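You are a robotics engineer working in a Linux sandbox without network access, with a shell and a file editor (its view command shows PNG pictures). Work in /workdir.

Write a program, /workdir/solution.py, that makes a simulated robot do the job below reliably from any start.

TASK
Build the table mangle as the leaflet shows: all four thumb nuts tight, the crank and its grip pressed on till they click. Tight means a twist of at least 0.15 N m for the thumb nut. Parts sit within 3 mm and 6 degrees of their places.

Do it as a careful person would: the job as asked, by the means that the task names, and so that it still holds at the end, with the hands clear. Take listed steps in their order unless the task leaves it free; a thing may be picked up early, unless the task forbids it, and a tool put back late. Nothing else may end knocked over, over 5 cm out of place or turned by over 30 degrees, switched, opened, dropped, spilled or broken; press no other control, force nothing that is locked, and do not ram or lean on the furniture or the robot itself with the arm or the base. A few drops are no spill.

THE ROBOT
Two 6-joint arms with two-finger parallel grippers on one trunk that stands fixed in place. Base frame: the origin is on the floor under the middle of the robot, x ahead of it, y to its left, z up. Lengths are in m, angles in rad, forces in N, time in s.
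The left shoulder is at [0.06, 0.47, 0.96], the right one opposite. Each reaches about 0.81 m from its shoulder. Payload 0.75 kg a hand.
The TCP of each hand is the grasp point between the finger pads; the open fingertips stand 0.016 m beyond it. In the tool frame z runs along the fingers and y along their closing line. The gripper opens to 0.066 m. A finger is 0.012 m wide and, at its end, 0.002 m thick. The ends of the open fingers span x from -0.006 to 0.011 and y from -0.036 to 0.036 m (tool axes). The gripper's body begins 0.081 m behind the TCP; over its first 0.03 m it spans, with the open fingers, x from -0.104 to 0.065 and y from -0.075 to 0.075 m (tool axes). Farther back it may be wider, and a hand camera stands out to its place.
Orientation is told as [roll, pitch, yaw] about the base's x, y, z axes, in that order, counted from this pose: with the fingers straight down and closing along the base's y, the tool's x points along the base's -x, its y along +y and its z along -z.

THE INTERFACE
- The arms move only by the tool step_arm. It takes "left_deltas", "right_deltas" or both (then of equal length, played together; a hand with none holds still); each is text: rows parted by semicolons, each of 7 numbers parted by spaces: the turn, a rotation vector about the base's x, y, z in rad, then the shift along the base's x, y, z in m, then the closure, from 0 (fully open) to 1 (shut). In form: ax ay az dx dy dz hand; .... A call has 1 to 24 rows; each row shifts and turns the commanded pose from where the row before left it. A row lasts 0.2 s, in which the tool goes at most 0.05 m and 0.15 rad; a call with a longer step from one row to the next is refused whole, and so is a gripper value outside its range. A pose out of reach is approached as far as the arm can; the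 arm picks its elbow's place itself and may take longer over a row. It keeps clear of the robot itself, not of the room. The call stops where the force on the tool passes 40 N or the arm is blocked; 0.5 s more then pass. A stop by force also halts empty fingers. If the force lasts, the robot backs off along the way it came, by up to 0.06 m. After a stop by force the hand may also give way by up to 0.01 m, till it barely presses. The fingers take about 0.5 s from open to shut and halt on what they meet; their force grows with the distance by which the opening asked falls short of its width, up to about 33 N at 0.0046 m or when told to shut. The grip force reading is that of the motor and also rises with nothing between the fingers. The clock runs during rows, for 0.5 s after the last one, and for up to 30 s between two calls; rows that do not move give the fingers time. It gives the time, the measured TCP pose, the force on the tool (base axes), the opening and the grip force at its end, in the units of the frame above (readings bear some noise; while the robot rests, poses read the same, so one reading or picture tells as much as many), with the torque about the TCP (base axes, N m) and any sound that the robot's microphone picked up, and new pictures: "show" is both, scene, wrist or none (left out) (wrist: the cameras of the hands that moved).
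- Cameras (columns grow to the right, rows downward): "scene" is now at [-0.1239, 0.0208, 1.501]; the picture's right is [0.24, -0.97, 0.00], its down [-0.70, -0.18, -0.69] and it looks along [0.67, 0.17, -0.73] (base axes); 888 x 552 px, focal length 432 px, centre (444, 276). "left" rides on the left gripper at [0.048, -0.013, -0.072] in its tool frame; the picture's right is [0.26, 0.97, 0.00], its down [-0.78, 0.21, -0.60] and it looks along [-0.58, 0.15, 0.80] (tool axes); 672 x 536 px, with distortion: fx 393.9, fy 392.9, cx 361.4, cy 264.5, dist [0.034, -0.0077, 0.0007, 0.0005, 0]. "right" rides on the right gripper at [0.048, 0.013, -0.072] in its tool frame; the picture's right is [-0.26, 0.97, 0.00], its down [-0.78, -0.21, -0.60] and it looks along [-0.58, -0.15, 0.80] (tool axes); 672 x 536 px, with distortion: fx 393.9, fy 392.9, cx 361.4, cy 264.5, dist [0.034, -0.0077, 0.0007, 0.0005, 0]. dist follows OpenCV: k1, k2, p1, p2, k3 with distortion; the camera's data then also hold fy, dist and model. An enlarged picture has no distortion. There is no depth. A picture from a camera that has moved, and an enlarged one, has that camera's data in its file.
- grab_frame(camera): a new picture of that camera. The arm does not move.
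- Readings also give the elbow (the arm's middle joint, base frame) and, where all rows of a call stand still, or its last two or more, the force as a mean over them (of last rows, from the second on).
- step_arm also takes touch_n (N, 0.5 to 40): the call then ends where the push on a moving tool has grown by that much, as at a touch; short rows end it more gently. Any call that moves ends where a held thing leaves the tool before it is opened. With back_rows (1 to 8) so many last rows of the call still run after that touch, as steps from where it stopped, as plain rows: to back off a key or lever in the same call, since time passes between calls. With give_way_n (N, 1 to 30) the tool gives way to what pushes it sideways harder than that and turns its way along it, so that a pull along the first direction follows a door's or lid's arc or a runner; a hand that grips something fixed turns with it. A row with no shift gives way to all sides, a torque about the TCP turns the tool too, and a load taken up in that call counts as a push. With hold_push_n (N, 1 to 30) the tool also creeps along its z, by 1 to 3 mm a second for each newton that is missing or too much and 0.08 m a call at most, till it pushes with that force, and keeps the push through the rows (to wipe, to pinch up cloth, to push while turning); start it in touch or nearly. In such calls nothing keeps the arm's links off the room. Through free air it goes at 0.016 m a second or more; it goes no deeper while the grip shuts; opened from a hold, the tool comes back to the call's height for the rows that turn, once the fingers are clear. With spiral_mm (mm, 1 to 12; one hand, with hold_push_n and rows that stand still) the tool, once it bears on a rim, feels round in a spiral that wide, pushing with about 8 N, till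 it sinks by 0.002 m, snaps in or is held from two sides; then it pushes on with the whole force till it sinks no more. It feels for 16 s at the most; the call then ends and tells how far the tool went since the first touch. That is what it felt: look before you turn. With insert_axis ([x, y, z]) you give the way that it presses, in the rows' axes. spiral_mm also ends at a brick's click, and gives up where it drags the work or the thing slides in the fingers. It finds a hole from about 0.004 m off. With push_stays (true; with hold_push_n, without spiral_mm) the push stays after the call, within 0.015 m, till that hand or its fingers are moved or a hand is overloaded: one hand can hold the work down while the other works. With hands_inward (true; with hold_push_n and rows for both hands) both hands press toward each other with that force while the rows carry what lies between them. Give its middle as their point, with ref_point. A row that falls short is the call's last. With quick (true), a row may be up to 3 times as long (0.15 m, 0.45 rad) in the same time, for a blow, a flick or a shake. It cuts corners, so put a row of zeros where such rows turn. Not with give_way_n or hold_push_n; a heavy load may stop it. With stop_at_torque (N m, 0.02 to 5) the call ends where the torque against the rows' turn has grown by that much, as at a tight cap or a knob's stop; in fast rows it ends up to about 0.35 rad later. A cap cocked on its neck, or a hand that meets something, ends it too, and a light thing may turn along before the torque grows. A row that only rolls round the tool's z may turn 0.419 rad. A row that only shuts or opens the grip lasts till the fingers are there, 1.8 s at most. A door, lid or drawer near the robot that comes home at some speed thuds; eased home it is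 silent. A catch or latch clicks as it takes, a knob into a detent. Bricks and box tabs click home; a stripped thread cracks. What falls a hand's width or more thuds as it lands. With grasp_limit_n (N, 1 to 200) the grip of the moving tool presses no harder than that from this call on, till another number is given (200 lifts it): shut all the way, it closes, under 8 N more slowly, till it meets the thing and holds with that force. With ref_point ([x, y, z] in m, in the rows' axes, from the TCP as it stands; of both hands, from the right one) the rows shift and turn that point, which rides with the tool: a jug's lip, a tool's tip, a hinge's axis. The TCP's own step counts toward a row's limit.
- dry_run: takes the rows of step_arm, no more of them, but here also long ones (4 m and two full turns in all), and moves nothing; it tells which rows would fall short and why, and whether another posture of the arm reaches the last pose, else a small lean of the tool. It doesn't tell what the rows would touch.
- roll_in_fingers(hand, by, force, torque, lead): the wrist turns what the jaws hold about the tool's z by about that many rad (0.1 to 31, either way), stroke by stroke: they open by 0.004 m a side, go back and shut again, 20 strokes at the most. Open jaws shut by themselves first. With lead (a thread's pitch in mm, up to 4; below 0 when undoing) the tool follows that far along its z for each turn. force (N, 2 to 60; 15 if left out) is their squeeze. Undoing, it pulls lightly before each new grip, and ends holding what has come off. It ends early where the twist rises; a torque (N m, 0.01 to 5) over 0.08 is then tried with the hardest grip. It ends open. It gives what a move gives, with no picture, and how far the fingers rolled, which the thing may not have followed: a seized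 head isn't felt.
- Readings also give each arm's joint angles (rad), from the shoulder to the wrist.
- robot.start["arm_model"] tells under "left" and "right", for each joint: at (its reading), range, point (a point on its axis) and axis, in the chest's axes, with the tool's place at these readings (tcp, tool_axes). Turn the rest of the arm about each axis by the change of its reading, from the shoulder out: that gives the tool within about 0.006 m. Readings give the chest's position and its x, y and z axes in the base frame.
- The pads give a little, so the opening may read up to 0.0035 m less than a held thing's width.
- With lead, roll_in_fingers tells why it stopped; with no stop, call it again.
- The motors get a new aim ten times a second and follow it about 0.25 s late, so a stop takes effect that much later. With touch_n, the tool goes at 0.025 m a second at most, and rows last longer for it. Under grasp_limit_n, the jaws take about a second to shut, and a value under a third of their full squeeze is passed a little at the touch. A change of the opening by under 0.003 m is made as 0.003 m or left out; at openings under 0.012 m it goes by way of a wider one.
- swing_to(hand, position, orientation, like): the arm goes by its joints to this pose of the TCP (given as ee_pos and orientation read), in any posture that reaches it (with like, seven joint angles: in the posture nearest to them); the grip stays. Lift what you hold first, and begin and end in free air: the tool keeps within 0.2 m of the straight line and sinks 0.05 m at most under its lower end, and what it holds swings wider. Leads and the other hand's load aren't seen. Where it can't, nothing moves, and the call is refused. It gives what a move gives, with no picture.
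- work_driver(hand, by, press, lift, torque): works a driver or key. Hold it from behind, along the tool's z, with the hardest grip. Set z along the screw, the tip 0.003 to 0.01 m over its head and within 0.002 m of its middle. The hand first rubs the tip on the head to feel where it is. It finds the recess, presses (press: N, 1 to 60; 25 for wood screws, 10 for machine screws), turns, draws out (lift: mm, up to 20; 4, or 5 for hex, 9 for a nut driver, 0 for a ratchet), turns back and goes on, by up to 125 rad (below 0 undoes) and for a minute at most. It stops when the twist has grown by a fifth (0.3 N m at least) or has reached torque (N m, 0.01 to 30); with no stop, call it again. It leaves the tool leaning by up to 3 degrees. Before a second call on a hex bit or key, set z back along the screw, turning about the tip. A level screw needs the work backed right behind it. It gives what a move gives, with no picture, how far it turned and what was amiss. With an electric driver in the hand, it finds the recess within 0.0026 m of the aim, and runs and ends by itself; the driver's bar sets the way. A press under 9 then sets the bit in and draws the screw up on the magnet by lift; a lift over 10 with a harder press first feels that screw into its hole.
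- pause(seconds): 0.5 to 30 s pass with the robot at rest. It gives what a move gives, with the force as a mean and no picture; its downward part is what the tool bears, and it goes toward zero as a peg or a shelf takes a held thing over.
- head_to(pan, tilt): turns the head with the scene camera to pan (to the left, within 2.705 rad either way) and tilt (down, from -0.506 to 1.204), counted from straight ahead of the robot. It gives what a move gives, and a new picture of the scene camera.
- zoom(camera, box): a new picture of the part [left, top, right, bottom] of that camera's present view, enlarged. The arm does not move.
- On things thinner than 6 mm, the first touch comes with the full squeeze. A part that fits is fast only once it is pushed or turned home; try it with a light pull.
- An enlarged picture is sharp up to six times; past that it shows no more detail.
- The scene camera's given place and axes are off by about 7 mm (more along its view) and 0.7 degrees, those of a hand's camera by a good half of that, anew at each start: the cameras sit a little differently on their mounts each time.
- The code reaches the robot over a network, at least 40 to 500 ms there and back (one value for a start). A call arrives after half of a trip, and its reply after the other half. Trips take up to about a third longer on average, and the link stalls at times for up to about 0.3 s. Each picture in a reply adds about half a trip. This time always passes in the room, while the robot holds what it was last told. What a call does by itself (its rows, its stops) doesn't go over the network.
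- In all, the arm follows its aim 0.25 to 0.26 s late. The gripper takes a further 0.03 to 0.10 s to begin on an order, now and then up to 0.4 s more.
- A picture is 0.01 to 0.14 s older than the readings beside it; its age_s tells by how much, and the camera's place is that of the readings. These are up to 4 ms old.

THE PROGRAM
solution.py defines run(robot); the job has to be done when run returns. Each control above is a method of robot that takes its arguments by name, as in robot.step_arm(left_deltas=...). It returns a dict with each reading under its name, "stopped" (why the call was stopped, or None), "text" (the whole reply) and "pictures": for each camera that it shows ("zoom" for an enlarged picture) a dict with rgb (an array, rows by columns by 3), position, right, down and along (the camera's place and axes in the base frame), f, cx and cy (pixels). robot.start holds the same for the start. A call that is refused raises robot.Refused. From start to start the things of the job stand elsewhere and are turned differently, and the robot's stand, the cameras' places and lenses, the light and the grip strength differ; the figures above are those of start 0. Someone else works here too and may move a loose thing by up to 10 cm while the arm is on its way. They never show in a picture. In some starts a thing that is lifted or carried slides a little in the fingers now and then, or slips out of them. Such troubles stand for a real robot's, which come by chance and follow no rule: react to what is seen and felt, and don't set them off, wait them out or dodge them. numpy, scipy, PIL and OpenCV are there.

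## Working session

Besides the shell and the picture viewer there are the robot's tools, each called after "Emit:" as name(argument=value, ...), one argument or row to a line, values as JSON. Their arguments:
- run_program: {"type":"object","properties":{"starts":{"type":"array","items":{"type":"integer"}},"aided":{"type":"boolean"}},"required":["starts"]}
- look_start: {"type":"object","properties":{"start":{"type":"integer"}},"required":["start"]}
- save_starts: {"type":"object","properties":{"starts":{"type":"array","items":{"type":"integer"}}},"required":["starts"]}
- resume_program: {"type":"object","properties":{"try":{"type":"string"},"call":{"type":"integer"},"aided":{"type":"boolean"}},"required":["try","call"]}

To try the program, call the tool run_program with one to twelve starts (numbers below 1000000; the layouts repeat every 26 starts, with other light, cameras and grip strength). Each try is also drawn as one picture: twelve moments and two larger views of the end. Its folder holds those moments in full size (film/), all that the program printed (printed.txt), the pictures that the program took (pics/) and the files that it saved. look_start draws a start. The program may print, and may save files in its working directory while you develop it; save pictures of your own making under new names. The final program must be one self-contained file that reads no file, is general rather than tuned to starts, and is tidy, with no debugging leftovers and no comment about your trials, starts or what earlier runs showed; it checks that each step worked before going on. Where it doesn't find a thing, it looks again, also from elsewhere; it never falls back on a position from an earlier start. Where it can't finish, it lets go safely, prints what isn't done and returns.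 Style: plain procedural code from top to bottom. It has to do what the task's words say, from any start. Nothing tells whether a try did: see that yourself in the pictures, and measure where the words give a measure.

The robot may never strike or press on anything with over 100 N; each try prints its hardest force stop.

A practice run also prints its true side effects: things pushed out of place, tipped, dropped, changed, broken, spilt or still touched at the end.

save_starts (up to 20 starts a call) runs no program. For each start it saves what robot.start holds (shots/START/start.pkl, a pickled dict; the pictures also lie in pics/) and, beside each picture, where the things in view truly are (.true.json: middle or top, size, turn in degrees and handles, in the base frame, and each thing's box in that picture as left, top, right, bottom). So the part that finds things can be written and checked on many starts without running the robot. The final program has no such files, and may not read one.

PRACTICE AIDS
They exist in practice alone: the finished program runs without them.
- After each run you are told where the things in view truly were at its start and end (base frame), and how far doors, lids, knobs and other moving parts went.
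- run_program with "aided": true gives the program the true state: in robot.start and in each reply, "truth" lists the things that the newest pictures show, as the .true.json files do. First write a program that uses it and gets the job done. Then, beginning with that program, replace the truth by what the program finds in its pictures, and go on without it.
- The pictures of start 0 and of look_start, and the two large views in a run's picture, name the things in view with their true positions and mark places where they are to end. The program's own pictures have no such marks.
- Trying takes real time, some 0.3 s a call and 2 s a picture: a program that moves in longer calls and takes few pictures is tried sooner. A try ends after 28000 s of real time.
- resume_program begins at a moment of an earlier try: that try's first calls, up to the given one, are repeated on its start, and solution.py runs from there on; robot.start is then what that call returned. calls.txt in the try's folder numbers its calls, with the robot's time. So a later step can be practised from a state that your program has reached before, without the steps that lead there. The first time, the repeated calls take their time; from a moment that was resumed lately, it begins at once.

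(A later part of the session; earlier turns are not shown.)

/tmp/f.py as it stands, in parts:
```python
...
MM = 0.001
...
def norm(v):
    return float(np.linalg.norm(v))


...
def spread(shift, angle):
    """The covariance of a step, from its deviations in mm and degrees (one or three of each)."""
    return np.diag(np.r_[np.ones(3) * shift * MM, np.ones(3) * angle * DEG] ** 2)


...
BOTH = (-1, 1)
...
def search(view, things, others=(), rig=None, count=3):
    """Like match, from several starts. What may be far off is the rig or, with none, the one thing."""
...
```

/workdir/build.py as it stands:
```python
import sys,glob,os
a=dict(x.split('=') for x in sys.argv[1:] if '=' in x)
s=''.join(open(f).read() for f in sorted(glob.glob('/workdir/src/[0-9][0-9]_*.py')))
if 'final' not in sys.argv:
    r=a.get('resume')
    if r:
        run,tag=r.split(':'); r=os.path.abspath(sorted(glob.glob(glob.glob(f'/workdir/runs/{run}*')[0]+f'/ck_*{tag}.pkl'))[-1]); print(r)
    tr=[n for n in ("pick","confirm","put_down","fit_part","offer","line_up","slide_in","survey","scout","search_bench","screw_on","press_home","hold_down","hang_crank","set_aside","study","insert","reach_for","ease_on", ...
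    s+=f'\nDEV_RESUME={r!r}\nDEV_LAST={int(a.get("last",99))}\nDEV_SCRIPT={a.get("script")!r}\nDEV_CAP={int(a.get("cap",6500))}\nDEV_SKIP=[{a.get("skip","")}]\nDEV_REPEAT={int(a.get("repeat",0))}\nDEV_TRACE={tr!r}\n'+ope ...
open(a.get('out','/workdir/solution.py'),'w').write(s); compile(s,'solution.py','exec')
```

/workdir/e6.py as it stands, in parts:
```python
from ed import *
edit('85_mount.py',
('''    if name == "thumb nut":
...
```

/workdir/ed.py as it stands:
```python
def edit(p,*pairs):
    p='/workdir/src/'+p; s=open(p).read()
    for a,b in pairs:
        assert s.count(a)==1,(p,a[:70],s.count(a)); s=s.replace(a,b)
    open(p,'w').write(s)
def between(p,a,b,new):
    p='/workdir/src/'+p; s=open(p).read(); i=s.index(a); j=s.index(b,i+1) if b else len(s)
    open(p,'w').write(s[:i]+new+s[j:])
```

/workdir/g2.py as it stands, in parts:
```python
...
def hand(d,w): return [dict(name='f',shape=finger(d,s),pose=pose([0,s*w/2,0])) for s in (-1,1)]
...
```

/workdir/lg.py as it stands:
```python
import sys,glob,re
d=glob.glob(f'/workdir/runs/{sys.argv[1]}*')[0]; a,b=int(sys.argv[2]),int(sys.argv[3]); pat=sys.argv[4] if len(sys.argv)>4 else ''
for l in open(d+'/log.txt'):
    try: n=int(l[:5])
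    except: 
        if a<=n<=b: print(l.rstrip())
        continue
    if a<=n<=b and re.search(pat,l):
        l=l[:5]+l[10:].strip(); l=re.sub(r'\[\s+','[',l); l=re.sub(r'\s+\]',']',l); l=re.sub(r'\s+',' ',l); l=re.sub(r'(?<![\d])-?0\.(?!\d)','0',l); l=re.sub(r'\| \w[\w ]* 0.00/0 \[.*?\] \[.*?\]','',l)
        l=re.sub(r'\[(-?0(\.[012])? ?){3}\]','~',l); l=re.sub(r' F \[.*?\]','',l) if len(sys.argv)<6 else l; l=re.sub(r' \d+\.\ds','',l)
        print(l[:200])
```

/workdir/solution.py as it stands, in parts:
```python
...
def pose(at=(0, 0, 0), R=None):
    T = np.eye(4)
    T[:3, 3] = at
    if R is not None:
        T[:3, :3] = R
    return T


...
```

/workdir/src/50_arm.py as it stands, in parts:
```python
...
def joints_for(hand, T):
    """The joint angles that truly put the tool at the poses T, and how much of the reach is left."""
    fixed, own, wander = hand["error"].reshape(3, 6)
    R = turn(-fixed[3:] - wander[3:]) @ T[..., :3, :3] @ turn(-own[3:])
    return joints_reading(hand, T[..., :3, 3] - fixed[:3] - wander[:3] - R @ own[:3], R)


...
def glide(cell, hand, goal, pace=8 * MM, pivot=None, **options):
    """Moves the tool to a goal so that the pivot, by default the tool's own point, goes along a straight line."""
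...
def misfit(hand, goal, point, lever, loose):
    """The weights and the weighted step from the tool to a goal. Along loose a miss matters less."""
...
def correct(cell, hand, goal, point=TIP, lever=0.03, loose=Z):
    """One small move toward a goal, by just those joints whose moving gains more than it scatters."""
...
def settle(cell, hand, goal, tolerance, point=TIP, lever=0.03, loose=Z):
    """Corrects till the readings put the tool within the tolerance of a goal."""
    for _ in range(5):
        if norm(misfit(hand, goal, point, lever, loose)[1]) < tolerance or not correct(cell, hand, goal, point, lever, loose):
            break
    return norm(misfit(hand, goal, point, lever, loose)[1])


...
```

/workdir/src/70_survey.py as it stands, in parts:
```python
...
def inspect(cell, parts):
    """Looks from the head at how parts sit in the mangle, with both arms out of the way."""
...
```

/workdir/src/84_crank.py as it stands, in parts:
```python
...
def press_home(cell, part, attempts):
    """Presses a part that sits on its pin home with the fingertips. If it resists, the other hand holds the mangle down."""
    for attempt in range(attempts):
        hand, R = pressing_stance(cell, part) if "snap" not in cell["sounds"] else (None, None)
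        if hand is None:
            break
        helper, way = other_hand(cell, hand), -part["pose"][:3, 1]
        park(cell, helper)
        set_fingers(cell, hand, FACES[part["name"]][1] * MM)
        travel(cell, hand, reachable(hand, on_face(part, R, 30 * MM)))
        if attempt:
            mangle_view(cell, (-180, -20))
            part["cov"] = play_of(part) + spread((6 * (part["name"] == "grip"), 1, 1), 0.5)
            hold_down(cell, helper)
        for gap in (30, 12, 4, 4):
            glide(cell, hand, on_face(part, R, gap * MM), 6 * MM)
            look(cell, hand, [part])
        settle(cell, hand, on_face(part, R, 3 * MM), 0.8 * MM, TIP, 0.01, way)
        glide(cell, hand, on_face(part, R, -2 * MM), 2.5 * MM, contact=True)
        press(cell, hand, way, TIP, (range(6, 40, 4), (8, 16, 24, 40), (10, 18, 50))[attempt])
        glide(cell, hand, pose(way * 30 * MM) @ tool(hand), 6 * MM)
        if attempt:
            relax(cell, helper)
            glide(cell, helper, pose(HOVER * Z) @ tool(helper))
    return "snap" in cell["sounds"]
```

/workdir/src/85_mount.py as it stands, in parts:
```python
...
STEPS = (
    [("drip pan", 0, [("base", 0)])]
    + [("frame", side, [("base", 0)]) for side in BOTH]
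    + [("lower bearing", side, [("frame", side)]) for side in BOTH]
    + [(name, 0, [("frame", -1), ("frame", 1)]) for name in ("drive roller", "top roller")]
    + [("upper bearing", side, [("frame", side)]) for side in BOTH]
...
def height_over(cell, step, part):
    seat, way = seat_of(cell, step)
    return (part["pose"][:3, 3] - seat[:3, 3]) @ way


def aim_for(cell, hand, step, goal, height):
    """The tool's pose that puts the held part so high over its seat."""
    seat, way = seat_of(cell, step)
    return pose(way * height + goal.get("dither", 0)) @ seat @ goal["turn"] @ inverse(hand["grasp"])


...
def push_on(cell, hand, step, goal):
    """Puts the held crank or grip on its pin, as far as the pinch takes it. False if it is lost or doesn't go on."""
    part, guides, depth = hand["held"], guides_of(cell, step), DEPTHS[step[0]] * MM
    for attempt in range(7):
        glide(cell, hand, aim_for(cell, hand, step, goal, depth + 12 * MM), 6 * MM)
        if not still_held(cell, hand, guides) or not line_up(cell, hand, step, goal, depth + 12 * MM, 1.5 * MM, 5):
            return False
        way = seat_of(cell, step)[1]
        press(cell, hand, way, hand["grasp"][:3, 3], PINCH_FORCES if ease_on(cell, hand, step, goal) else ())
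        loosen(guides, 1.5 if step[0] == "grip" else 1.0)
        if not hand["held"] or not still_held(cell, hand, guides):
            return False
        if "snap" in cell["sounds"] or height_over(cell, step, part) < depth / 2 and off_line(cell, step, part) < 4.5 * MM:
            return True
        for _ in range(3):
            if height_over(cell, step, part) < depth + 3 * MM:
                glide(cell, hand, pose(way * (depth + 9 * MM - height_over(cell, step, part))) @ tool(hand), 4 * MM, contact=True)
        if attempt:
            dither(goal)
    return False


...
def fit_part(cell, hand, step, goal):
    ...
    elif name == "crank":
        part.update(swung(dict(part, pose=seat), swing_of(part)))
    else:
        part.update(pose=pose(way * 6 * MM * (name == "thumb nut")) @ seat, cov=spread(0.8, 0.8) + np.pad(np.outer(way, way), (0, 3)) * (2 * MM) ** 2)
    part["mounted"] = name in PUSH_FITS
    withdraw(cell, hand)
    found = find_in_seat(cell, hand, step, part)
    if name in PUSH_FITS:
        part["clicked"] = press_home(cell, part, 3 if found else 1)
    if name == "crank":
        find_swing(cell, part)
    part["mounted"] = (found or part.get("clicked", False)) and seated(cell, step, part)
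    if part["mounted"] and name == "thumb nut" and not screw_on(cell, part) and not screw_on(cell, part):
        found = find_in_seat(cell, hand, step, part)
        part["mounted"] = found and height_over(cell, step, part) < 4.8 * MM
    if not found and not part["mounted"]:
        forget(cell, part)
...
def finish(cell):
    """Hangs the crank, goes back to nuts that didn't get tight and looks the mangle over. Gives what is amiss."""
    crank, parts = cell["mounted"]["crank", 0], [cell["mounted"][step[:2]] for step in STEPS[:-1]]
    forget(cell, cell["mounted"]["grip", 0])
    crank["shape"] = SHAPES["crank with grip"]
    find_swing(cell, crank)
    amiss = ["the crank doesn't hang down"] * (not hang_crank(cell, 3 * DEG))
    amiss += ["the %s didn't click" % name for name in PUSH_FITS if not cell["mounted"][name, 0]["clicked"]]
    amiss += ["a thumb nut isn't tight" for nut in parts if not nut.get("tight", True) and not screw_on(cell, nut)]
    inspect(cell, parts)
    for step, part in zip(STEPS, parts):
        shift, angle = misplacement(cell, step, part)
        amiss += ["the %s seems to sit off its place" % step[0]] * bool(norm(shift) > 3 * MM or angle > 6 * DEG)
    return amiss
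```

```bash
cd /workdir && python lg.py 038_start292 92 194 "" F | cut -c1-170 | head -110; python lg.py 038_start300 0 1801 "seated|=== STEP (9|10|11|12)" | cut -c1-150
```

```text
 92 look l ~ ~ | held 0.62/343 ~ ~ | base 0.54/1450 ~ ~
 92 line_up = True
 92 slide_in = True
 92 insert = True
 94 fingers 15.4 -> 15.4 0.0
 95 move l 3 by [-0.2 2. 11.8] miss [0.6 -0.1 0.9] F [3.2, -0.9, -2.8]
 96 move l 3 by [-0.8 5.6 32.5] miss [0.3 0.3 0] F [1.4, 0.6, -0.4]
 98 look l [-0.1 0.4 0.4] ~ | drip pan 0.39/563 [-2.6 0.3 -1.] [-0.8 1. 0.2]
 100 move l 25 by [-268. 371.9 205.5] miss [-1.4 -2. 0.9] F [2.1, -0.1, 0.5]
 102 inspect drip pan 0.39 ~ at [-2.4 0.5 25.]
 102 seated False [-2.6 0.4 15.2] [-0.7 1. 0] seat [0 0 16.2] ~
 102 fit_part = False
 102 plan drip pan [-2.6 0.4 15.2] [-0.7 1. 0] left cost 0.2 n1 w1 z@pick [0 0 -10.] z@stop [0 0 -10.] goal
 102 PICK
 102 REACH_FOR
 103 fingers 66.0 -> 65.9 0.1
 105 move l 24 by [269.4 -375. -229.2] miss [0.4 3.3 -0.9] F [-10.0, 4.8, -2.6]
 107 look l [0 0.9 -0.1] [0.4 0.2 0.2] | drip pan 0.36/557 ~ ~
 108 fingers 15.4 -> 14.8 0.0
 109 move l 5 by [-1.3 -3.9 -28.5] miss [1.7 -1.5 0] F [-4.3, 1.1, -0.8]
 111 look l [0.1 0.9 -0.6] ~ | drip pan 0.39/356 ~ ~
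 116 settle [-1.6 0.6 0.2 -0.1 0 0] -> 0.8 in 5
 117 move l 3 by [-0.9 0.2 -15.6] miss [0 0.3 5.3] F [2.7, -1.4, 8.6]
 119 look l [0 0.5 -0.2] ~ | drip pan 0.44/300 [0.3 0 0] ~
 123 STOPPED step_arm stopped in row 3 (left hand): the force on the tool passed its limit at 40 N (the readings are from after the stop); the commanded pose is now the m
 125 settle [0.3 -0.9 -5.1 -0.2 0 0] -> 6.0 in 6
 127 look l [0.6 2.4 -1.4] [1.3 1.3 -0.4] | drip pan 0.38/253 ~ ~
 132 settle [-2.2 -1.3 -4.2 -0.2 -0.3 0.1] -> 3.6 in 5
 134 look l [0.3 0.2 0.1] ~ | drip pan 0.38/302 ~ ~
 139 STOPPED step_arm stopped in row 3 (left hand): the force on the tool passed its limit at 40 N (the readings are from after the stop); the commanded pose is now the m
 140 settle [-1.5 -0.5 -3.4 0.2 0.2 0] -> 4.9 in 6
 140 reach_for = True
 141 fingers 0.0 -> 2.4 33.0
 142 move l 8 by [0 0 45.] miss [2.5 -1.6 5.2] F [12.0, -4.7, -2.1]
 144 look l [0.7 -0.3 -0.4] [-0.5 -0.1 0.1] | held 0.47/260 [0.9 0.1 -1.3] [0.5 1. -0.2]
 144 pick = True
 144 plan drip pan [4.3 -1.4 67.7] [-0.9 0.3 0.2] left cost 0.2 n1 w1 z@pick [0 -1. -10.] z@stop [0 0 -10.] goal
 144 FIT_PART
 144 INSERT
 145 move l 2 by [-4.5 1.1 -6.8] miss [-0.4 -0.7 0.1] F [-0.7, -0.2, -4.1]
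 147 look l [0.4 -1. 0.9] [-0.4 0.1 0.1] | held 0.47/257 [0.6 0.1 0] [0 0.4 -0.1] | base 0.54/1416 ~ ~
 147 OFFER
 148 move l 3 by [-0.2 1.4 -14.] miss [0.5 1.3 0.4] F [4.9, -1.5, -4.5]
 150 look l [0.1 -0.2 -0.3] ~ | held 0.49/256 [0 0 -0.4] ~ | base 0.52/1461 ~ ~
 150 LINE_UP
 150 line_up = True
 151 move l 2 by [-0.5 -1.1 -9.6] miss [-1.6 0.6 -0.3] F [-6.0, 2.9, -3.1]
 153 look l [-0.9 -0.1 -0.9] [-0.4 -0.2 0.1] | held 0.48/254 ~ [0 0.3 0] | base 0.54/1538 ~ ~
 153 LINE_UP
 154 settle [2.5 -0.7 0.4 -0.1 0 -0.4] -> 0.7 in 1
 156 look l [0.3 0.2 -0.1] ~ | held 0.50/254 ~ ~ | base 0.54/1557 ~ ~
 156 line_up = True
 156 offer = True
 156 SLIDE_IN
 157 move l 4 by [0 0.5 -9.3] miss [1.5 -0.9 0.4] F [-2.6, 1.4, -4.3] C
 160 look l ~ ~ | held 0.50/252 ~ ~ | base 0.54/1544 ~ ~
 160 slide_to 13.0 True [1.8 -1.1 13.7]
 161 move l 2 by [-1.6 1. -5.4] miss [2.1 -1.4 0.1] F [5.9, -2.2, -1.4] C
 164 look l ~ ~ | held 0.51/250 [0.3 0 0.2] [0 0.4 0] | base 0.52/1529 ~ ~
 164 slide_to 8.0 True [2.1 -1.3 8.8]
 164 LINE_UP
 166 settle [-2.1 1.3 -0.2 -0.3 0.7 0.3] -> 0.8 in 2
 168 look l ~ ~ | held 0.50/253 [0.3 0 0.3] [0 0.5 0] | base 0.54/1521 ~ ~
 168 line_up = True
 169 move l 2 by [-0.8 -0.2 -5.7] miss [0.3 -0.1 0] F [2.4, -0.4, -3.3] C
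 172 look l ~ ~ | held 0.64/257 [-1.2 0.2 10.1] [-0.3 -7.9 0.2] | base 0.52/1499 ~ ~
 172 slide_to 3.0 True [0.8 -3.1 -6.8]
 172 LINE_UP
 175 settle [-0.8 3.1 2.8 12.4 0.5 0] -> 0.6 in 3
 177 look l [-0.4 -1.4 0.2] [0.9 -0.6 -0.2] | held 0.62/221 [-0.5 0 0] [0.1 -0.9 0] | base 0.54/1626 ~ ~
 182 settle [-0.4 2. -0.1 0.1 0.8 0.7] -> 1.0 in 5
 184 look l [0 -0.3 0.1] ~ | held 0.63/222 [-0.5 0 -0.2] [0.1 -0.4 0] | base 0.54/1584 ~ ~
 184 line_up = True
 184 slide_in = True
 184 insert = True
 186 fingers 15.4 -> 15.4 0.0
 187 move l 3 by [0 -1.1 12.] miss [-0.2 -1.5 -0.6] F [3.3, -1.5, -1.4]
 188 move l 3 by [-0.2 -2.8 32.9] miss [-0.9 0.4 0.9] F [-0.7, -0.1, -2.4]
 190 look l [0.2 -0.7 0.1] [-0.2 0.3 0] | drip pan 0.70/527 [-0.3 0.7 -0.5] [-0.1 -0.1 -0.3]
 192 move l 25 by [-265.9 386.4 210.7] miss [1.7 -0.8 0.3] F [2.5, 2.0, 0.3]
 194 inspect drip pan 0.77 ~ at [-0.3 0.1 25.4]
 194 seated True [-0.3 0.1 15.6] [-0.1 0.1 -0.3] seat [0.1 -0.2 16.2] ~
 194 fit_part = True
 194 === STEP 1 ('frame', -1) real 450 cpu 55
 194 plan frame [5.1 255.2 0.2] ~ left cost 0.0 n1 w16 z@pick [0 0 -10.] z@stop [0 0 -10.] goal
 194 plan frame [5. 330.2 0.1] ~ left cost 0.0 n1 w16 z@pick [0 0 -10.] z@stop [0 0 -10.] goal
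 194 PICK
 194 REACH_FOR
 87 seated True [-0.5 -0.1 15.6] [-0.1 0.3 -0.5] seat [0 0 16.2] ~
 128 seated True [0 -94.6 15.6] ~ seat [-0.1 -95. 16.2] ~
 156 seated True [-0.1 94.8 16.7] [-0.2 -0.1 0.4] seat [-0.3 94.9 16.2] ~
 186 seated True [0.7 -94.8 53.3] [-0.2 -0.3 0.2] seat [0.1 -95. 52.6] ~
 228 seated True [-0.1 94.2 52.5] [0 -0.3 0.4] seat [-0.2 94.8 52.7] [-0.1 -0.1 0.4]
 282 seated True [-0.3 1.3 76.1] [0 -0.7 0.6] seat [-0.7 0.2 76.1] ~
 329 seated True [-0.8 0.8 116.1] [0 0.1 0.5] seat [-0.7 0.3 116.1] ~
 361 seated True [-0.2 -94. 118.8] [-0.4 -0.2 0.3] seat [-0.1 -94.6 118.3] [-0.4 -0.2 0]
 395 seated True [-0.9 95.9 117.9] [0.2 0.3 0.3] seat [-0.9 95.5 117.5] [-0.1 -0.2 0.3]
 395 === STEP 9 ('buffer', -1) real 1055 cpu 114
 455 seated True [0.5 -94.9 146.1] [-0.1 -0.6 0] seat [-0.2 -94.2 141.4] [-0.4 -0.2 0]
 455 === STEP 10 ('buffer', 1) real 1280 cpu 125
 506 seated True [-0.7 95.5 142.4] [-0.4 -1. 0.5] seat [-0.7 96. 140.3] [-0.4 -0.2 0.4]
 506 === STEP 11 ('top bar', 0) real 1474 cpu 139
 555 seated True [0.3 -0.8 159.7] [-0.1 -0.3 0] seat [-0.5 -0.1 159.2] ~
 849 seated True [1.2 -111.2 76.] [-0.1 0.2 0.6] seat [1.8 -110.4 75.9] [0.2 0 0.5]
1101 seated True [9.7 -133.4 26.8] [0.5 0 1.] seat [9.8 -132.9 27.3] [0.3 0 0.7]
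```

```bash
cd /workdir && python - <<'E'
import re,glob,numpy as np
F=[]
for f in glob.glob('runs/03[3-8]_*/log.txt'):
    for l in open(f):
        m=re.search(r'move [lr] .* F \[(.*?)\]( C)?',l)
        if m and not m.group(2): F.append([float(v) for v in m.group(1).split(',')])
F=np.array(F); print(len(F)); print(np.percentile(F[:,2],[0.1,1,50,99,99.9,100])); print(np.percentile(np.linalg.norm(F,axis=1),[50,90,99,99.9,100]))
E
grep -c STOPPED runs/03[0-8]_*/log.txt; grep -n "wrench" src/[0-9]*.py src/devtail.py | cut -c1-150; ls runs/038_start300; cat src/83_nuts.py
```

```text
1738
[-10.2263  -8.463   -1.8      4.863    6.7      8.6   ]
[ 6.12331608 14.56930162 22.02449419 27.78021411 33.5301357 ]
runs/030_start105/log.txt:0
runs/030_start130/log.txt:2
runs/030_start137/log.txt:0
runs/030_start152/log.txt:0
runs/031_start156/log.txt:2
runs/031_start170/log.txt:3
runs/031_start174/log.txt:3
runs/031_start181/log.txt:3
runs/032_start208/log.txt:0
runs/032_start211/log.txt:2
runs/032_start222/log.txt:0
runs/032_start231/log.txt:1
runs/033_start222/log.txt:0
runs/034_start222/log.txt:0
runs/035_start263/log.txt:28
runs/035_start266/log.txt:1
runs/035_start274/log.txt:9
runs/035_start283/log.txt:1
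runs/036_start1/log.txt:0
runs/037_start1/log.txt:0
runs/038_start286/log.txt:2
runs/038_start289/log.txt:0
runs/038_start292/log.txt:2
runs/038_start300/log.txt:0
src/50_arm.py:133:            hand.update(q=q, read=read, width=reply[side + "_grip_width"], wrench=np.r_[reply[side + "_contact_force"], reply[side +
src/83_nuts.py:75:def wrench(cell, hand, nut, R, least):
src/83_nuts.py:84:            twist = max(twist, (-hand["wrench"][3:] @ hand["read"][:3, 2] - ROLL_FRICTION) / -R[2, 2])
src/83_nuts.py:91:    twists = [wrench(cell, hand, nut, R, 4) for _ in range(1 + int(6 * (1 + R[2, 2])))]
src/83_nuts.py:93:        twists.append(wrench(cell, hand, nut, R, 1))
src/devtail.py:81:wrap("wrench", None, lambda r, c, t, *a: dlog("wrench %.2f" % r))
src/devtail.py:82:wrap("orbit", None, lambda r, c, t, cell, hand, *a: dlog("orbit tw %.2f w %.1f" % (-hand["wrench"][3:] @ hand["read"][:3, 2], hand["
src/devtail.py:84:wrap("push", None, lambda r, c, t, cell, hand, f, p: dlog("push %.0f" % norm(f), mm(tool(hand)[:3, 3]), np.round(hand["wrench"][:3])
src/devtail.py:95:    dlog("creep %.1f" % (r * 1000), mm(p[:3, 3] - S[:3, 3]), np.round(np.cross(S[:3, 1], p[:3, 1]) / DEG, 1), np.round(hand["wrench"
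calls.txt
ck_0023_s00.pkl
ck_0087_s01.pkl
ck_0128_s02.pkl
ck_0156_s03.pkl
ck_0186_s04.pkl
ck_0228_s05.pkl
ck_0282_s06.pkl
ck_0329_s07.pkl
ck_0361_s08.pkl
ck_0395_s09.pkl
ck_0455_s10.pkl
ck_0506_s11.pkl
ck_0555_s16.pkl
ck_0849_s17.pkl
ck_1101_s18.pkl
ck_1109_end.pkl
film
film.png
lk
log.txt
moves.pkl
ov
pics
printed.txt
solution.py


# ---------------------------------------------------------------- turning the thumb nuts

PITCH = 1.0 * MM
NUT_WIDTH = 21.6 * MM
NUT_OPENING = 29.5 * MM
NUT_SEAT = 167.3 * MM
NUT_POINT = np.array([2.8, 0, 16]) * MM
ORBIT = 0.3
ROLL_FRICTION = 0.05
TIGHT = 0.18


def around_nut(nut, R):
    """The tool's pose, turned by R, that has the nut between the fingertips. Leaning, they reach higher and farther."""
    return pose(carry(nut["pose"], (13.5 + 6 * R[2, 2]) * MM * Z) + 2.5 * MM * R[:, 2] * [1, 1, 0] - R @ NUT_POINT, R)


def orbit(cell, hand, nut, angle):
    """Swings the tool clockwise round a nut's axis."""
    centre = middle_of(nut)
    return glide(cell, hand, about(centre, -angle * nut["pose"][:3, 2]) @ tool(hand), 6 * MM, centre, contact=True)


def turning_stance(cell, nut):
    """The hand that turns a nut, and its orientation: as upright as its reach allows."""
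    obstacles, options = without(cell["things"], nut) + screens_of(cell)[:3], []
    for hand in cell["hands"].values():
        outward = unit((middle_of(nut) - hand["shoulder"]) * [1, 1, 0])
        for lean in np.arange(0, 64, 3) * DEG:
            for yaw in np.arange(-60, 61, 15) * DEG:
                R = turn(yaw * Z) @ turn(np.cross(outward, Z) * lean) @ turn_between(X, outward) @ FINGERS_DOWN
                poses = np.array([around_nut(nut, turn(angle * Z) @ R) for angle in (-ORBIT, 0, ORBIT)])
                options.append((posture_cost(hand, poses, 0).max() + 16 * lean + 0.3 * abs(yaw), hand, R, poses))
    for room in (2 * MM, LEAST_ROOM):
        for cost, hand, R, poses in sorted(options, key=lambda option: option[0]):
            if cost < NEVER and all(room_at(hand, T, NUT_OPENING, obstacles) > room for T in poses):
                return hand, R
    return None, None


def swing_room(cell, hand, nut, R):
    """How far the wrist may roll each way with the fingertips staying on the nut's rim."""
    obstacles = without(obstacles_for(cell, hand), nut)
    for swing in np.arange(0.8, 0.25, -0.05):
        poses = [around_nut(nut, R) @ pose(R=turn(share * swing * Z)) for share in (-1, -0.5, 0.5, 1)]
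        if all(abs(T[2, 1]) < 0.22 and room_at(hand, T, NUT_OPENING, obstacles) > 1.5 * MM for T in poses):
            return swing
    return 0.25


def watch_nut(cell, hand, nut):
    """How high the nut stands over its seat, or None if the pictures don't show it on its stud."""
    for _ in range(2):
        nut["cov"] = spread((0.7, 0.7, 1.5), 1.5)
        if look(cell, hand, [nut]) and nut["score"] > 0.3:
            return nut["pose"][2, 3] - NUT_SEAT
    return None


def spin(cell, hand, nut, R, drop, follows):
    """Spins a nut down its thread by about so much, in quick strokes of the wrist with a light grip, of which it follows a share."""
    loose, light = closure_for(NUT_OPENING), closure_for(NUT_WIDTH - 3 * MM)
    swing = swing_room(cell, hand, nut, R)
    strokes = 2 if swing > 0.41 else 3
    rolls, closures = zip(*([(-swing, loose), (-swing, light), (swing, light), (swing, light), (swing, loose)] * strokes + [(0, loose)]))
    gain = follows * strokes * 2 * swing * -R[2, 2] / (2 * np.pi) * PITCH
    for _ in range(int(drop / gain + 0.8)):
        settle(cell, hand, around_nut(nut, R), 1.8 * MM, NUT_POINT, 0.01, 0.5 * Z)
        send(cell, hand, [hand["aim"] + [0, 0, 0, 0, 0, hand["sign"] * roll] for roll in rolls], closures, quick=True)
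        nut["pose"] = pose(-0.9 * min(gain, max(nut["pose"][2, 3] - NUT_SEAT, 0)) * Z) @ nut["pose"]


def wrench(cell, hand, nut, R, least):
    """One stroke round the nut's own axis with the hardest grip, of at least so many steps. Gives the twist that it took."""
    start, twist = around_nut(nut, turn(ORBIT * Z) @ R) @ pose(-0.8 * MM * X), 0.0
    glide(cell, hand, start, 10 * MM, middle_of(nut))
    settle(cell, hand, start, 1.4 * MM, NUT_POINT, 0.01, 0.5 * Z)
    set_fingers(cell, hand, 0.0)
    for count in range(4):
        if hand["width"] > NUT_WIDTH - 2.5 * MM and (count < least or twist < TIGHT):
            orbit(cell, hand, nut, ORBIT / 2)
            twist = max(twist, (-hand["wrench"][3:] @ hand["read"][:3, 2] - ROLL_FRICTION) / -R[2, 2])
    let_go(cell, hand, NUT_OPENING)
    return twist


def tighten(cell, hand, nut, R):
    """Wrenches a nut that spins no farther. A leaning hand feels the twist poorly, so it gives more strokes."""
    twists = [wrench(cell, hand, nut, R, 4) for _ in range(1 + int(6 * (1 + R[2, 2])))]
    while max(twists) > TIGHT / 2 and len(twists) < 5 and sum(twist > TIGHT for twist in twists) < 2:
        twists.append(wrench(cell, hand, nut, R, 1))
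    glide(cell, hand, around_nut(nut, R), 10 * MM, middle_of(nut))
    return sum(twist > TIGHT for twist in twists) >= 2


def screw_on(cell, nut):
    """Spins a nut that stands on its stud down till it stops, then tightens it. False if that doesn't work."""
    hand, R = turning_stance(cell, nut)
    nut["cov"] = spread((0.7, 0.7, 1.2), 1.5)
    if hand is None or not reach_for(cell, hand, nut, inverse(nut["pose"]) @ around_nut(nut, R), NUT_WIDTH):
        return False
    set_fingers(cell, hand, NUT_OPENING)
    height, follows, stalls, tight = nut["pose"][2, 3] - NUT_SEAT, 0.9, 0, False
    while not tight and stalls < 5 and height is not None:
        drop = np.clip(height, 0.9 * MM, 2 * MM)
        spin(cell, hand, nut, R, drop, follows)
        before, height = height, watch_nut(cell, hand, nut)
        if height is not None and height > 2 * MM:
            follows = np.clip(follows * (0.3 + 0.7 * (before - height) / drop), 0.3, 1)
        if height is not None and before - height < 0.35 * drop:
            stalls += 1
            tight = height < (2 + 0.4 * stalls) * MM and tighten(cell, hand, nut, R)
    withdraw(cell, hand)
    nut["tight"] = tight
    return tight
```

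```bash
cd /workdir && cp -r src src_bak4 && python - <<'E'
from ed import *
edit('50_arm.py',('''    """Corrects till the readings put the tool within the tolerance of a goal."""
    for _ in range(5):
        if norm(misfit(hand, goal, point, lever, loose)[1]) < tolerance or not correct(cell, hand, goal, point, lever, loose):
            break
''','''    """Corrects till the readings put the tool within the tolerance of a goal, or it bears on something below."""
    for _ in range(5):
        if norm(misfit(hand, goal, point, lever, loose)[1]) < tolerance or not correct(cell, hand, goal, point, lever, loose) or hand["wrench"][2] > 18:
            break
'''))
edit('85_mount.py',('''    for attempt in range(7):
        glide(cell, hand, aim_for(cell, hand, step, goal, depth + 12 * MM), 6 * MM)
''','''    for attempt in range(7):
        if attempt and joints_for(hand, aim_for(cell, hand, step, goal, 0))[1] < 22 * MM:
            break
        glide(cell, hand, aim_for(cell, hand, step, goal, depth + 12 * MM), 6 * MM)
'''),
('''    """Puts the held crank or grip on its pin, as far as the pinch takes it. False if it is lost or doesn't go on."""''',
'''    """Puts the held crank or grip on its pin, as far as the pinch takes it. False if it is lost, doesn't go on or has slid out of easy reach."""'''),
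('press_home(cell, part, 3 if found else 1)','press_home(cell, part, 5 if found else 1)'),
('''    inspect(cell, parts)
    for step, part in zip(STEPS, parts):
''','''    for side in BOTH:
        cell["mounted"]["buffer", side]["cov"] = spread((0.5, 0.5, 4), 0.5)
    inspect(cell, parts)
    for step, part in zip(STEPS, parts):
'''))
edit('84_crank.py',('(10, 18, 50))[attempt])','(10, 18, 50))[min(attempt, 2)])'))
E
sed -n 1,200p src/70_survey.py
```

```text
# ---------------------------------------------------------------- getting to know the bench

PARKED = {"left": np.array([-1.0, -0.45, 2.0, 0, 1.5, 0]), "right": np.array([-0.15, -0.45, 2.0, 0, 1.5, 0])}
BENCH_HEIGHT = 0.75


def park(cell, hand):
    if np.abs(hand["q"] - PARKED[hand["side"]]).max() > 0.15:
        travel(cell, hand, PARKED[hand["side"]])


def other_hand(cell, hand):
    return cell["hands"]["left" if hand["side"] == "right" else "right"]


def corners_of(x, y, z):
    return np.array([(a, b, c) for a in x for b in y for c in z]) * MM


def find_bench(cell):
    """Finds the board in the head's picture and makes the middle of the base the origin."""
    view = view_of(take_readings(cell, cell["robot"].grab_frame(camera="scene"))["pictures"]["scene"])
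    bench = [thing_at(name, np.eye(4)) for name in ("board", "holders", "base")]
    aim, fits = on_level(view, view["centre"], BENCH_HEIGHT), []
    for x in (-0.2, -0.1, 0, 0.1, 0.2):
        for y in (-0.12, 0, 0.12):
            guess = dict(view, pose=pose(-aim - [x, y, 0]) @ view["told"], rides=True)
            fits.append(search(guess, bench, rig={"pivot": guess["pose"][:3, 3], "cov": spread((45, 45, 15), 0.7)}, count=2))
    fit = max(fits, key=lambda fit: fit["score"] * min(1.0, fit["counts"].sum() / 300))
    if fit["score"] < 0.35:
        return False
    found = fit["views"][0]["pose"]
    shift_origin(cell, view["told"][:3, 3] - found[:3, 3])
    cell["scene"] = {"pose": found, "f": view["f"], "centre": view["centre"], "size": view["valid"].shape[::-1], "fix": found @ inverse(view["told"])}
    cell["things"], cell["mounted"]["base", 0] = bench, bench[2]
    return True


def board_views(cell):
    """Three enlarged pictures of the board, with both arms out of the way."""
    for hand in cell["hands"].values():
        park(cell, hand)
    return [scene_view(cell, corners_of((-245, 125), y, (0, 30))) for y in ((120, 395), (-140, 200), (-395, -120))]


def align_head(cell, views):
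    """Finds how the head truly stands to the board. The table's edge can pass for the board's, so it starts from many poses."""
    views, bench, screens = [dict(view, rides=True) for view in views], fixed(cell["things"]), screens_of(cell)
    rig = {"pivot": np.array([-0.08, 0, 0]), "cov": spread((8, 8, 14), 1.0)}
    starts = [fit["steps"] for view in views for fit in scatter(view, bench, screens, rig, 5)]
    fit = max((match(views, bench, screens, rig, (10, 6, 4), steps) for steps in starts), key=lambda fit: fit["scores"].sum())
    lift = match(views, bench, screens, rig, (6, 4, 4), fit["steps"])["lift"]
    cell["scene"].update(pose=lift @ cell["scene"]["pose"], fix=lift @ cell["scene"]["fix"])
    shift = (inverse(cell["scene"]["fix"]) @ cell["scene"]["pose"] - cell["scene"]["pose"])[:3, 3] - cell["origin"]
    shift_origin(cell, shift)
    return [dict(ridden(view, lift), rides=False) for view in views]


def shift_origin(cell, shift):
    cell["origin"] = cell["origin"] + shift
    for hand in cell["hands"].values():
        hand["shoulder"], hand["read"] = hand["shoulder"] - shift, pose(-shift) @ hand["read"]


def survey(cell, views):
    """Forgets the loose parts that the head's views of the board don't show, and finds those that are missing."""
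    for thing in [thing for thing in cell["things"] if thing["name"] in KINDS and not thing.get("mounted") and not thing.get("rides")]:
        fit = match(views, [thing], without(cell["things"], thing) + screens_of(cell), None, (4,), gap=3.0)
        if fit["counts"][0] > 40 and fit["score"] < 0.25:
            cell["things"] = without(cell["things"], thing)
    for _ in range(2):
        find_parts(cell, views, screens_of(cell))


def mangle_view(cell, y):
    """A picture from the head of a stretch of the mangle. Where the mangle has slid as a whole, that is noted."""
    base, built = cell["mounted"]["base", 0], [thing for thing in cell["things"] if thing.get("mounted") or thing["name"] == "base"]
    view = scene_view(cell, carry(base["pose"], corners_of((-60, 60), y, (0, 150))))
    rig = {"pivot": base["pose"][:3, 3], "cov": spread((5, 5, 0.01), (0.01, 0.01, 1.5))}
    fit = search(dict(view, rides=True), fixed(built), screens_of(cell) + without(cell["things"], *built), rig)
    if fit["score"] > 0.35 and norm(fit["steps"][0] * [1, 1, 1, 0, 0, 0.1]) > 1.5 * MM:
        for thing in built:
            thing["pose"] = inverse(fit["lift"]) @ thing["pose"]
    return view


def inspect(cell, parts):
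    """Looks from the head at how parts sit in the mangle, with both arms out of the way."""
    for hand in cell["hands"].values():
        park(cell, hand)
    views = [dict(mangle_view(cell, y), rides=True) for y in ((-150, 0), (0, 115))]
    things = parts + fixed(without(cell["things"], *parts))
    fit = match(views, things, screens_of(cell), {"pivot": views[0]["pose"][:3, 3], "cov": spread(1.5, 0.1)}, (10, 6, 4))
    for part, found, score, count in zip(parts, fit["things"], fit["scores"], fit["counts"]):
        if count > 30:
            part.update(pose=found["pose"] if score > 0.28 else part["pose"], score=max(score, part["score"]))


def from_above(hand, point, spin):
    """Orientations of the tool for looking down at a point, rolled by about spin, each with its cost."""
    outward = unit((point - hand["shoulder"]) * [1, 1, 0])
    turns = [(turn(np.cross(outward, Z) * lean) @ turn_between(X, outward) @ FINGERS_DOWN @ turn((spin + roll) * Z), roll)
             for lean, roll in product(np.arange(-20, 61, 10) * DEG, np.arange(-30, 31, 15) * DEG)]
    return [(R, abs(roll) + 2 * angle_between(R @ hand["mount"][:3, 2], -Z) ** 2) for R, roll in turns]


def scout(cell, hand, point, distance, turns):
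    """A view of a place from a hand's camera, in the cheapest orientation that has room. None if there is none."""
    obstacles, camera = cell["things"] + screens_of(cell)[:3], hand["mount"]
    options = [(pose(point - R @ (camera[:3, 3] + (distance + more) * camera[:3, 2]), R), cost + 25 * more) for R, cost in turns for more in (0, 0.05)]
    for cost, T in sorted(((cost + posture_cost(hand, T, 0), T) for T, cost in options), key=lambda option: option[0]):
        if cost < NEVER / 2 and room_at(hand, T, OPENING, obstacles, 0.02) >= 0.02:
            park(cell, other_hand(cell, hand))
            travel(cell, hand, reachable(hand, T))
            if hand["closure"] > 0.05:
                set_fingers(cell, hand, OPENING)
            if hand["mount score"] < 0.8:
                calibrate_mount(cell, hand)
            view = look(cell, hand)
            return view and dict(view, screens=screens_of(cell, hand)[3:] + fixed_fingers(hand))
    return None


def views_round(cell, point, distance):
    """Views of a place from three sides, by the nearer hand."""
    hand = min(cell["hands"].values(), key=lambda hand: norm(point - hand["shoulder"]))
    return list(filter(None, [scout(cell, hand, point, distance, from_above(hand, point, spin)) for spin in (1.3, 0, -1.3)]))


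def is_doubtful(part):
    """Whether a loose part needs a closer look: it leans, showed poorly, or has eluded the fingers again and again."""
    misses = len(part.get("failed", []))
    if misses >= part.get("patience", 2):
        part.update(patience=misses + 2, studied=False, rating=0.0)
    return not part.get("studied") and not part.get("astray") and (part["leaning"] or part["rating"] < (0.4 if part["shape"]["radius"] < 0.05 else 0.3))


def doubt(cell, part):
    """Drops a part that can't be taken where it seems to lie, and asks more of a new find there."""
    forget(cell, part)
    cell["blanks"].append((part["name"], middle_of(part)))


def study(cell, part):
    """Finds anew, from close by and from several sides, what lies where a doubtful part was thought to be."""
    name, point = part["name"], middle_of(part)
    views = views_round(cell, point, 0.16 + 1.5 * part["shape"]["radius"])
    forget(cell, part)
    known = loose_parts(cell, name)
    find_parts(cell, views, screens_of(cell)[:3], [name], [dict(part, cov=LEANING if part["leaning"] else RESTING)])
    near = [thing for thing in without(loose_parts(cell, name), *known) if norm(middle_of(thing) - point) < 0.04]
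    for thing in near:
        thing.update(studied=True, failed=part.get("failed", []), patience=part.get("patience", 2))
    if not near:
        cell["blanks"].append((name, point))


def search_bench(cell, name):
    """Looks for a part from the head, then with the hands all over the bench, beginning near its holder. Doubtful finds are studied."""
    places = np.array([(40, -300, 0), (40, 300, 0), (-150, -290, 0), (-150, 290, 0), (0, 0, 0), (-170, 0, 0), (190, -300, 0), (190, 300, 0)]) * MM
    homes = [home[:3, 3] for home in KINDS[name]["homes"]]
    for place in [None] + sorted(places, key=lambda place: min((norm(place - home) for home in homes), default=0)):
        if place is None:
            survey(cell, board_views(cell))
        else:
            find_parts(cell, views_round(cell, place, 0.3), screens_of(cell)[:3], [name])
        for _ in range(3):
            for part in list(filter(is_doubtful, loose_parts(cell, name)))[:1]:
                study(cell, part)
        if loose_parts(cell, name):
            return
    cell["blanks"] = [blank for blank in cell["blanks"] if blank[0] != name]


def loose_parts(cell, name):
    return [thing for thing in cell["things"] if thing["name"] == name and not thing.get("mounted")]


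def set_up(robot):
    """Finds the bench and the parts, and lets both hands learn where they truly are."""
    cell = {"robot": robot, "origin": np.zeros(3), "chest": np.array(robot.start["chest position"]), "things": [], "mounted": {}, "sounds": "",
            "blanks": [], "hands": {side: new_hand(side, robot.start) for side in ("left", "right")}}
    for side, hand in cell["hands"].items():
        raised = hand["q"] - [0, 0.2, 0, 0, 0, 0]
        follow(cell, hand, joint_line(hand, hand["q"], raised) + joint_line(hand, raised, PARKED[side]))
    pan, tilt = robot.start["head pan, tilt"]
    for turn_by, nod in ((0, 0), (0.15, 0.1), (-0.15, 0.1), (0, -0.15)):
        if turn_by or nod:
            robot.head_to(pan=pan + turn_by, tilt=min(tilt + nod, 1.2))
        if find_bench(cell):
            survey(cell, align_head(cell, board_views(cell)))
            for hand, y in ((cell["hands"]["right"], -0.25), (cell["hands"]["left"], 0.27)):
                points = [(np.array([x, y, 0]), spin) for x, spin in ((-0.12, 0), (0.02, 1.2), (0.02, -1.2))]
                views = [scout(cell, hand, point, 0.33, from_above(hand, point, spin)) for point, spin in points]
                find_parts(cell, list(filter(None, views)), screens_of(cell)[:3])
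            return cell
    return None
```

```bash
cd /workdir && python - <<'E'
from ed import *
edit('85_mount.py',('''    for side in BOTH:
        cell["mounted"]["buffer", side]["cov"] = spread((0.5, 0.5, 4), 0.5)
''','''    for step, part in zip(STEPS, parts):
        if step[0] == "buffer":
            part.update(pose=pose(-height_over(cell, step, part) * Z) @ part["pose"], cov=spread((0.5, 0.5, 2), 0.5))
'''))
E
python build.py cap=8000 && python chk.py | grep -v "unused local\|undefined top"; python -c "import ast;ast.parse(open('solution.py').read())"; tail -136 src/devtail.py | cut -c1-220 | sed -n 1,136p | grep -n "CAP\|cap\|REPEAT\|SKIP" ; grep -n "^CAP\|^REPEAT\|^SKIP\|^LAST\|^RESUME" solution.py
```

```text
unused []
2653 lines
14:            if time.time() - DEV["t0"] > DEV_CAP: raise RuntimeError("time cap")
102:    for k in range(DEV_REPEAT):
122:            if index in DEV_SKIP: continue
129:                STEPS[:] = [s for k, s in enumerate(STEPS) if k not in DEV_SKIP]; dlog("=== STEP 18 finish"); print("AMISS", finish(cell))
```

```bash
cd /workdir && grep -n "^DEV_" solution.py; sed -n 108,136p src/devtail.py | cut -c1-200
```

```text
2654:DEV_RESUME=None
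2655:DEV_LAST=99
2656:DEV_SCRIPT=None
2657:DEV_CAP=8000
2658:DEV_SKIP=[]
2659:DEV_REPEAT=0
2660:DEV_TRACE=['pick', 'confirm', 'put_down', 'fit_part', 'offer', 'line_up', 'slide_in', 'survey', 'scout', 'search_bench', 'screw_on', 'press_home', 'hold_down', 'hang_crank', 'set_aside', 'study', 'insert', 'reach_for', 'ease_on', 'push_on']
        for _ in range(3):
            if height_over(cell, step, part) < depth + 3 * MM: glide(cell, hand, pose(seat_of(cell, step)[1] * (depth + 9 * MM - height_over(cell, step, part))) @ tool(hand), 4 * MM, contact=True)
    creep = inner
    return bool(hand["held"]) and _push_on(cell, hand, step, goal)
def run(robot):
    DEV["t0"] = time.time(); robot = Counted(robot); first = 0; cell = None
    try:
        if DEV_RESUME:
            ck = dload(DEV_RESUME, robot); cell, first, DEV["calls"] = ck["cell"], ck["index"], ck["calls"]; cell.setdefault("sounds", ""); cell.setdefault("blanks", []); cell["mounted"].setdefault(("
        else:
            cell = set_up(robot)
        dlog("origin", mm(cell["origin"]))
        if DEV_SCRIPT: return exec(open("/workdir/" + DEV_SCRIPT).read(), dict(globals(), cell=cell, robot=robot))
        for index in range(first, min(DEV_LAST, len(STEPS))):
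            if index in DEV_SKIP: continue
            dsave(cell, "s%02d" % index, index=index); DEV["index"] = index; dlog("=== STEP", index, STEPS[index][:2], "real %.0f cpu %.0f" % (time.time() - DEV["t0"], time.process_time()))
            if not do_step(cell, STEPS[index]):
                print("Not done from", index, STEPS[index][:2]); break
        else:
            dsave(cell, "s%02d" % (index + 1), index=index + 1)
            if index + 1 == len(STEPS):
                STEPS[:] = [s for k, s in enumerate(STEPS) if k not in DEV_SKIP]; dlog("=== STEP 18 finish"); print("AMISS", finish(cell))
        if not any(hand["held"] for hand in cell["hands"].values()):
            for hand in cell["hands"].values(): park(cell, hand)
    except Exception as e:
        dlog(traceback.format_exc()); print("CRASH", repr(e)[:200])
    finally:
        dlog("END real %.0f cpu %.0f" % (time.time() - DEV["t0"], time.process_time())); pickle.dump(DEV["moves"], open("moves.pkl", "wb"))
        if cell: dsave(cell, "end", index=DEV.get("index", 0))
```

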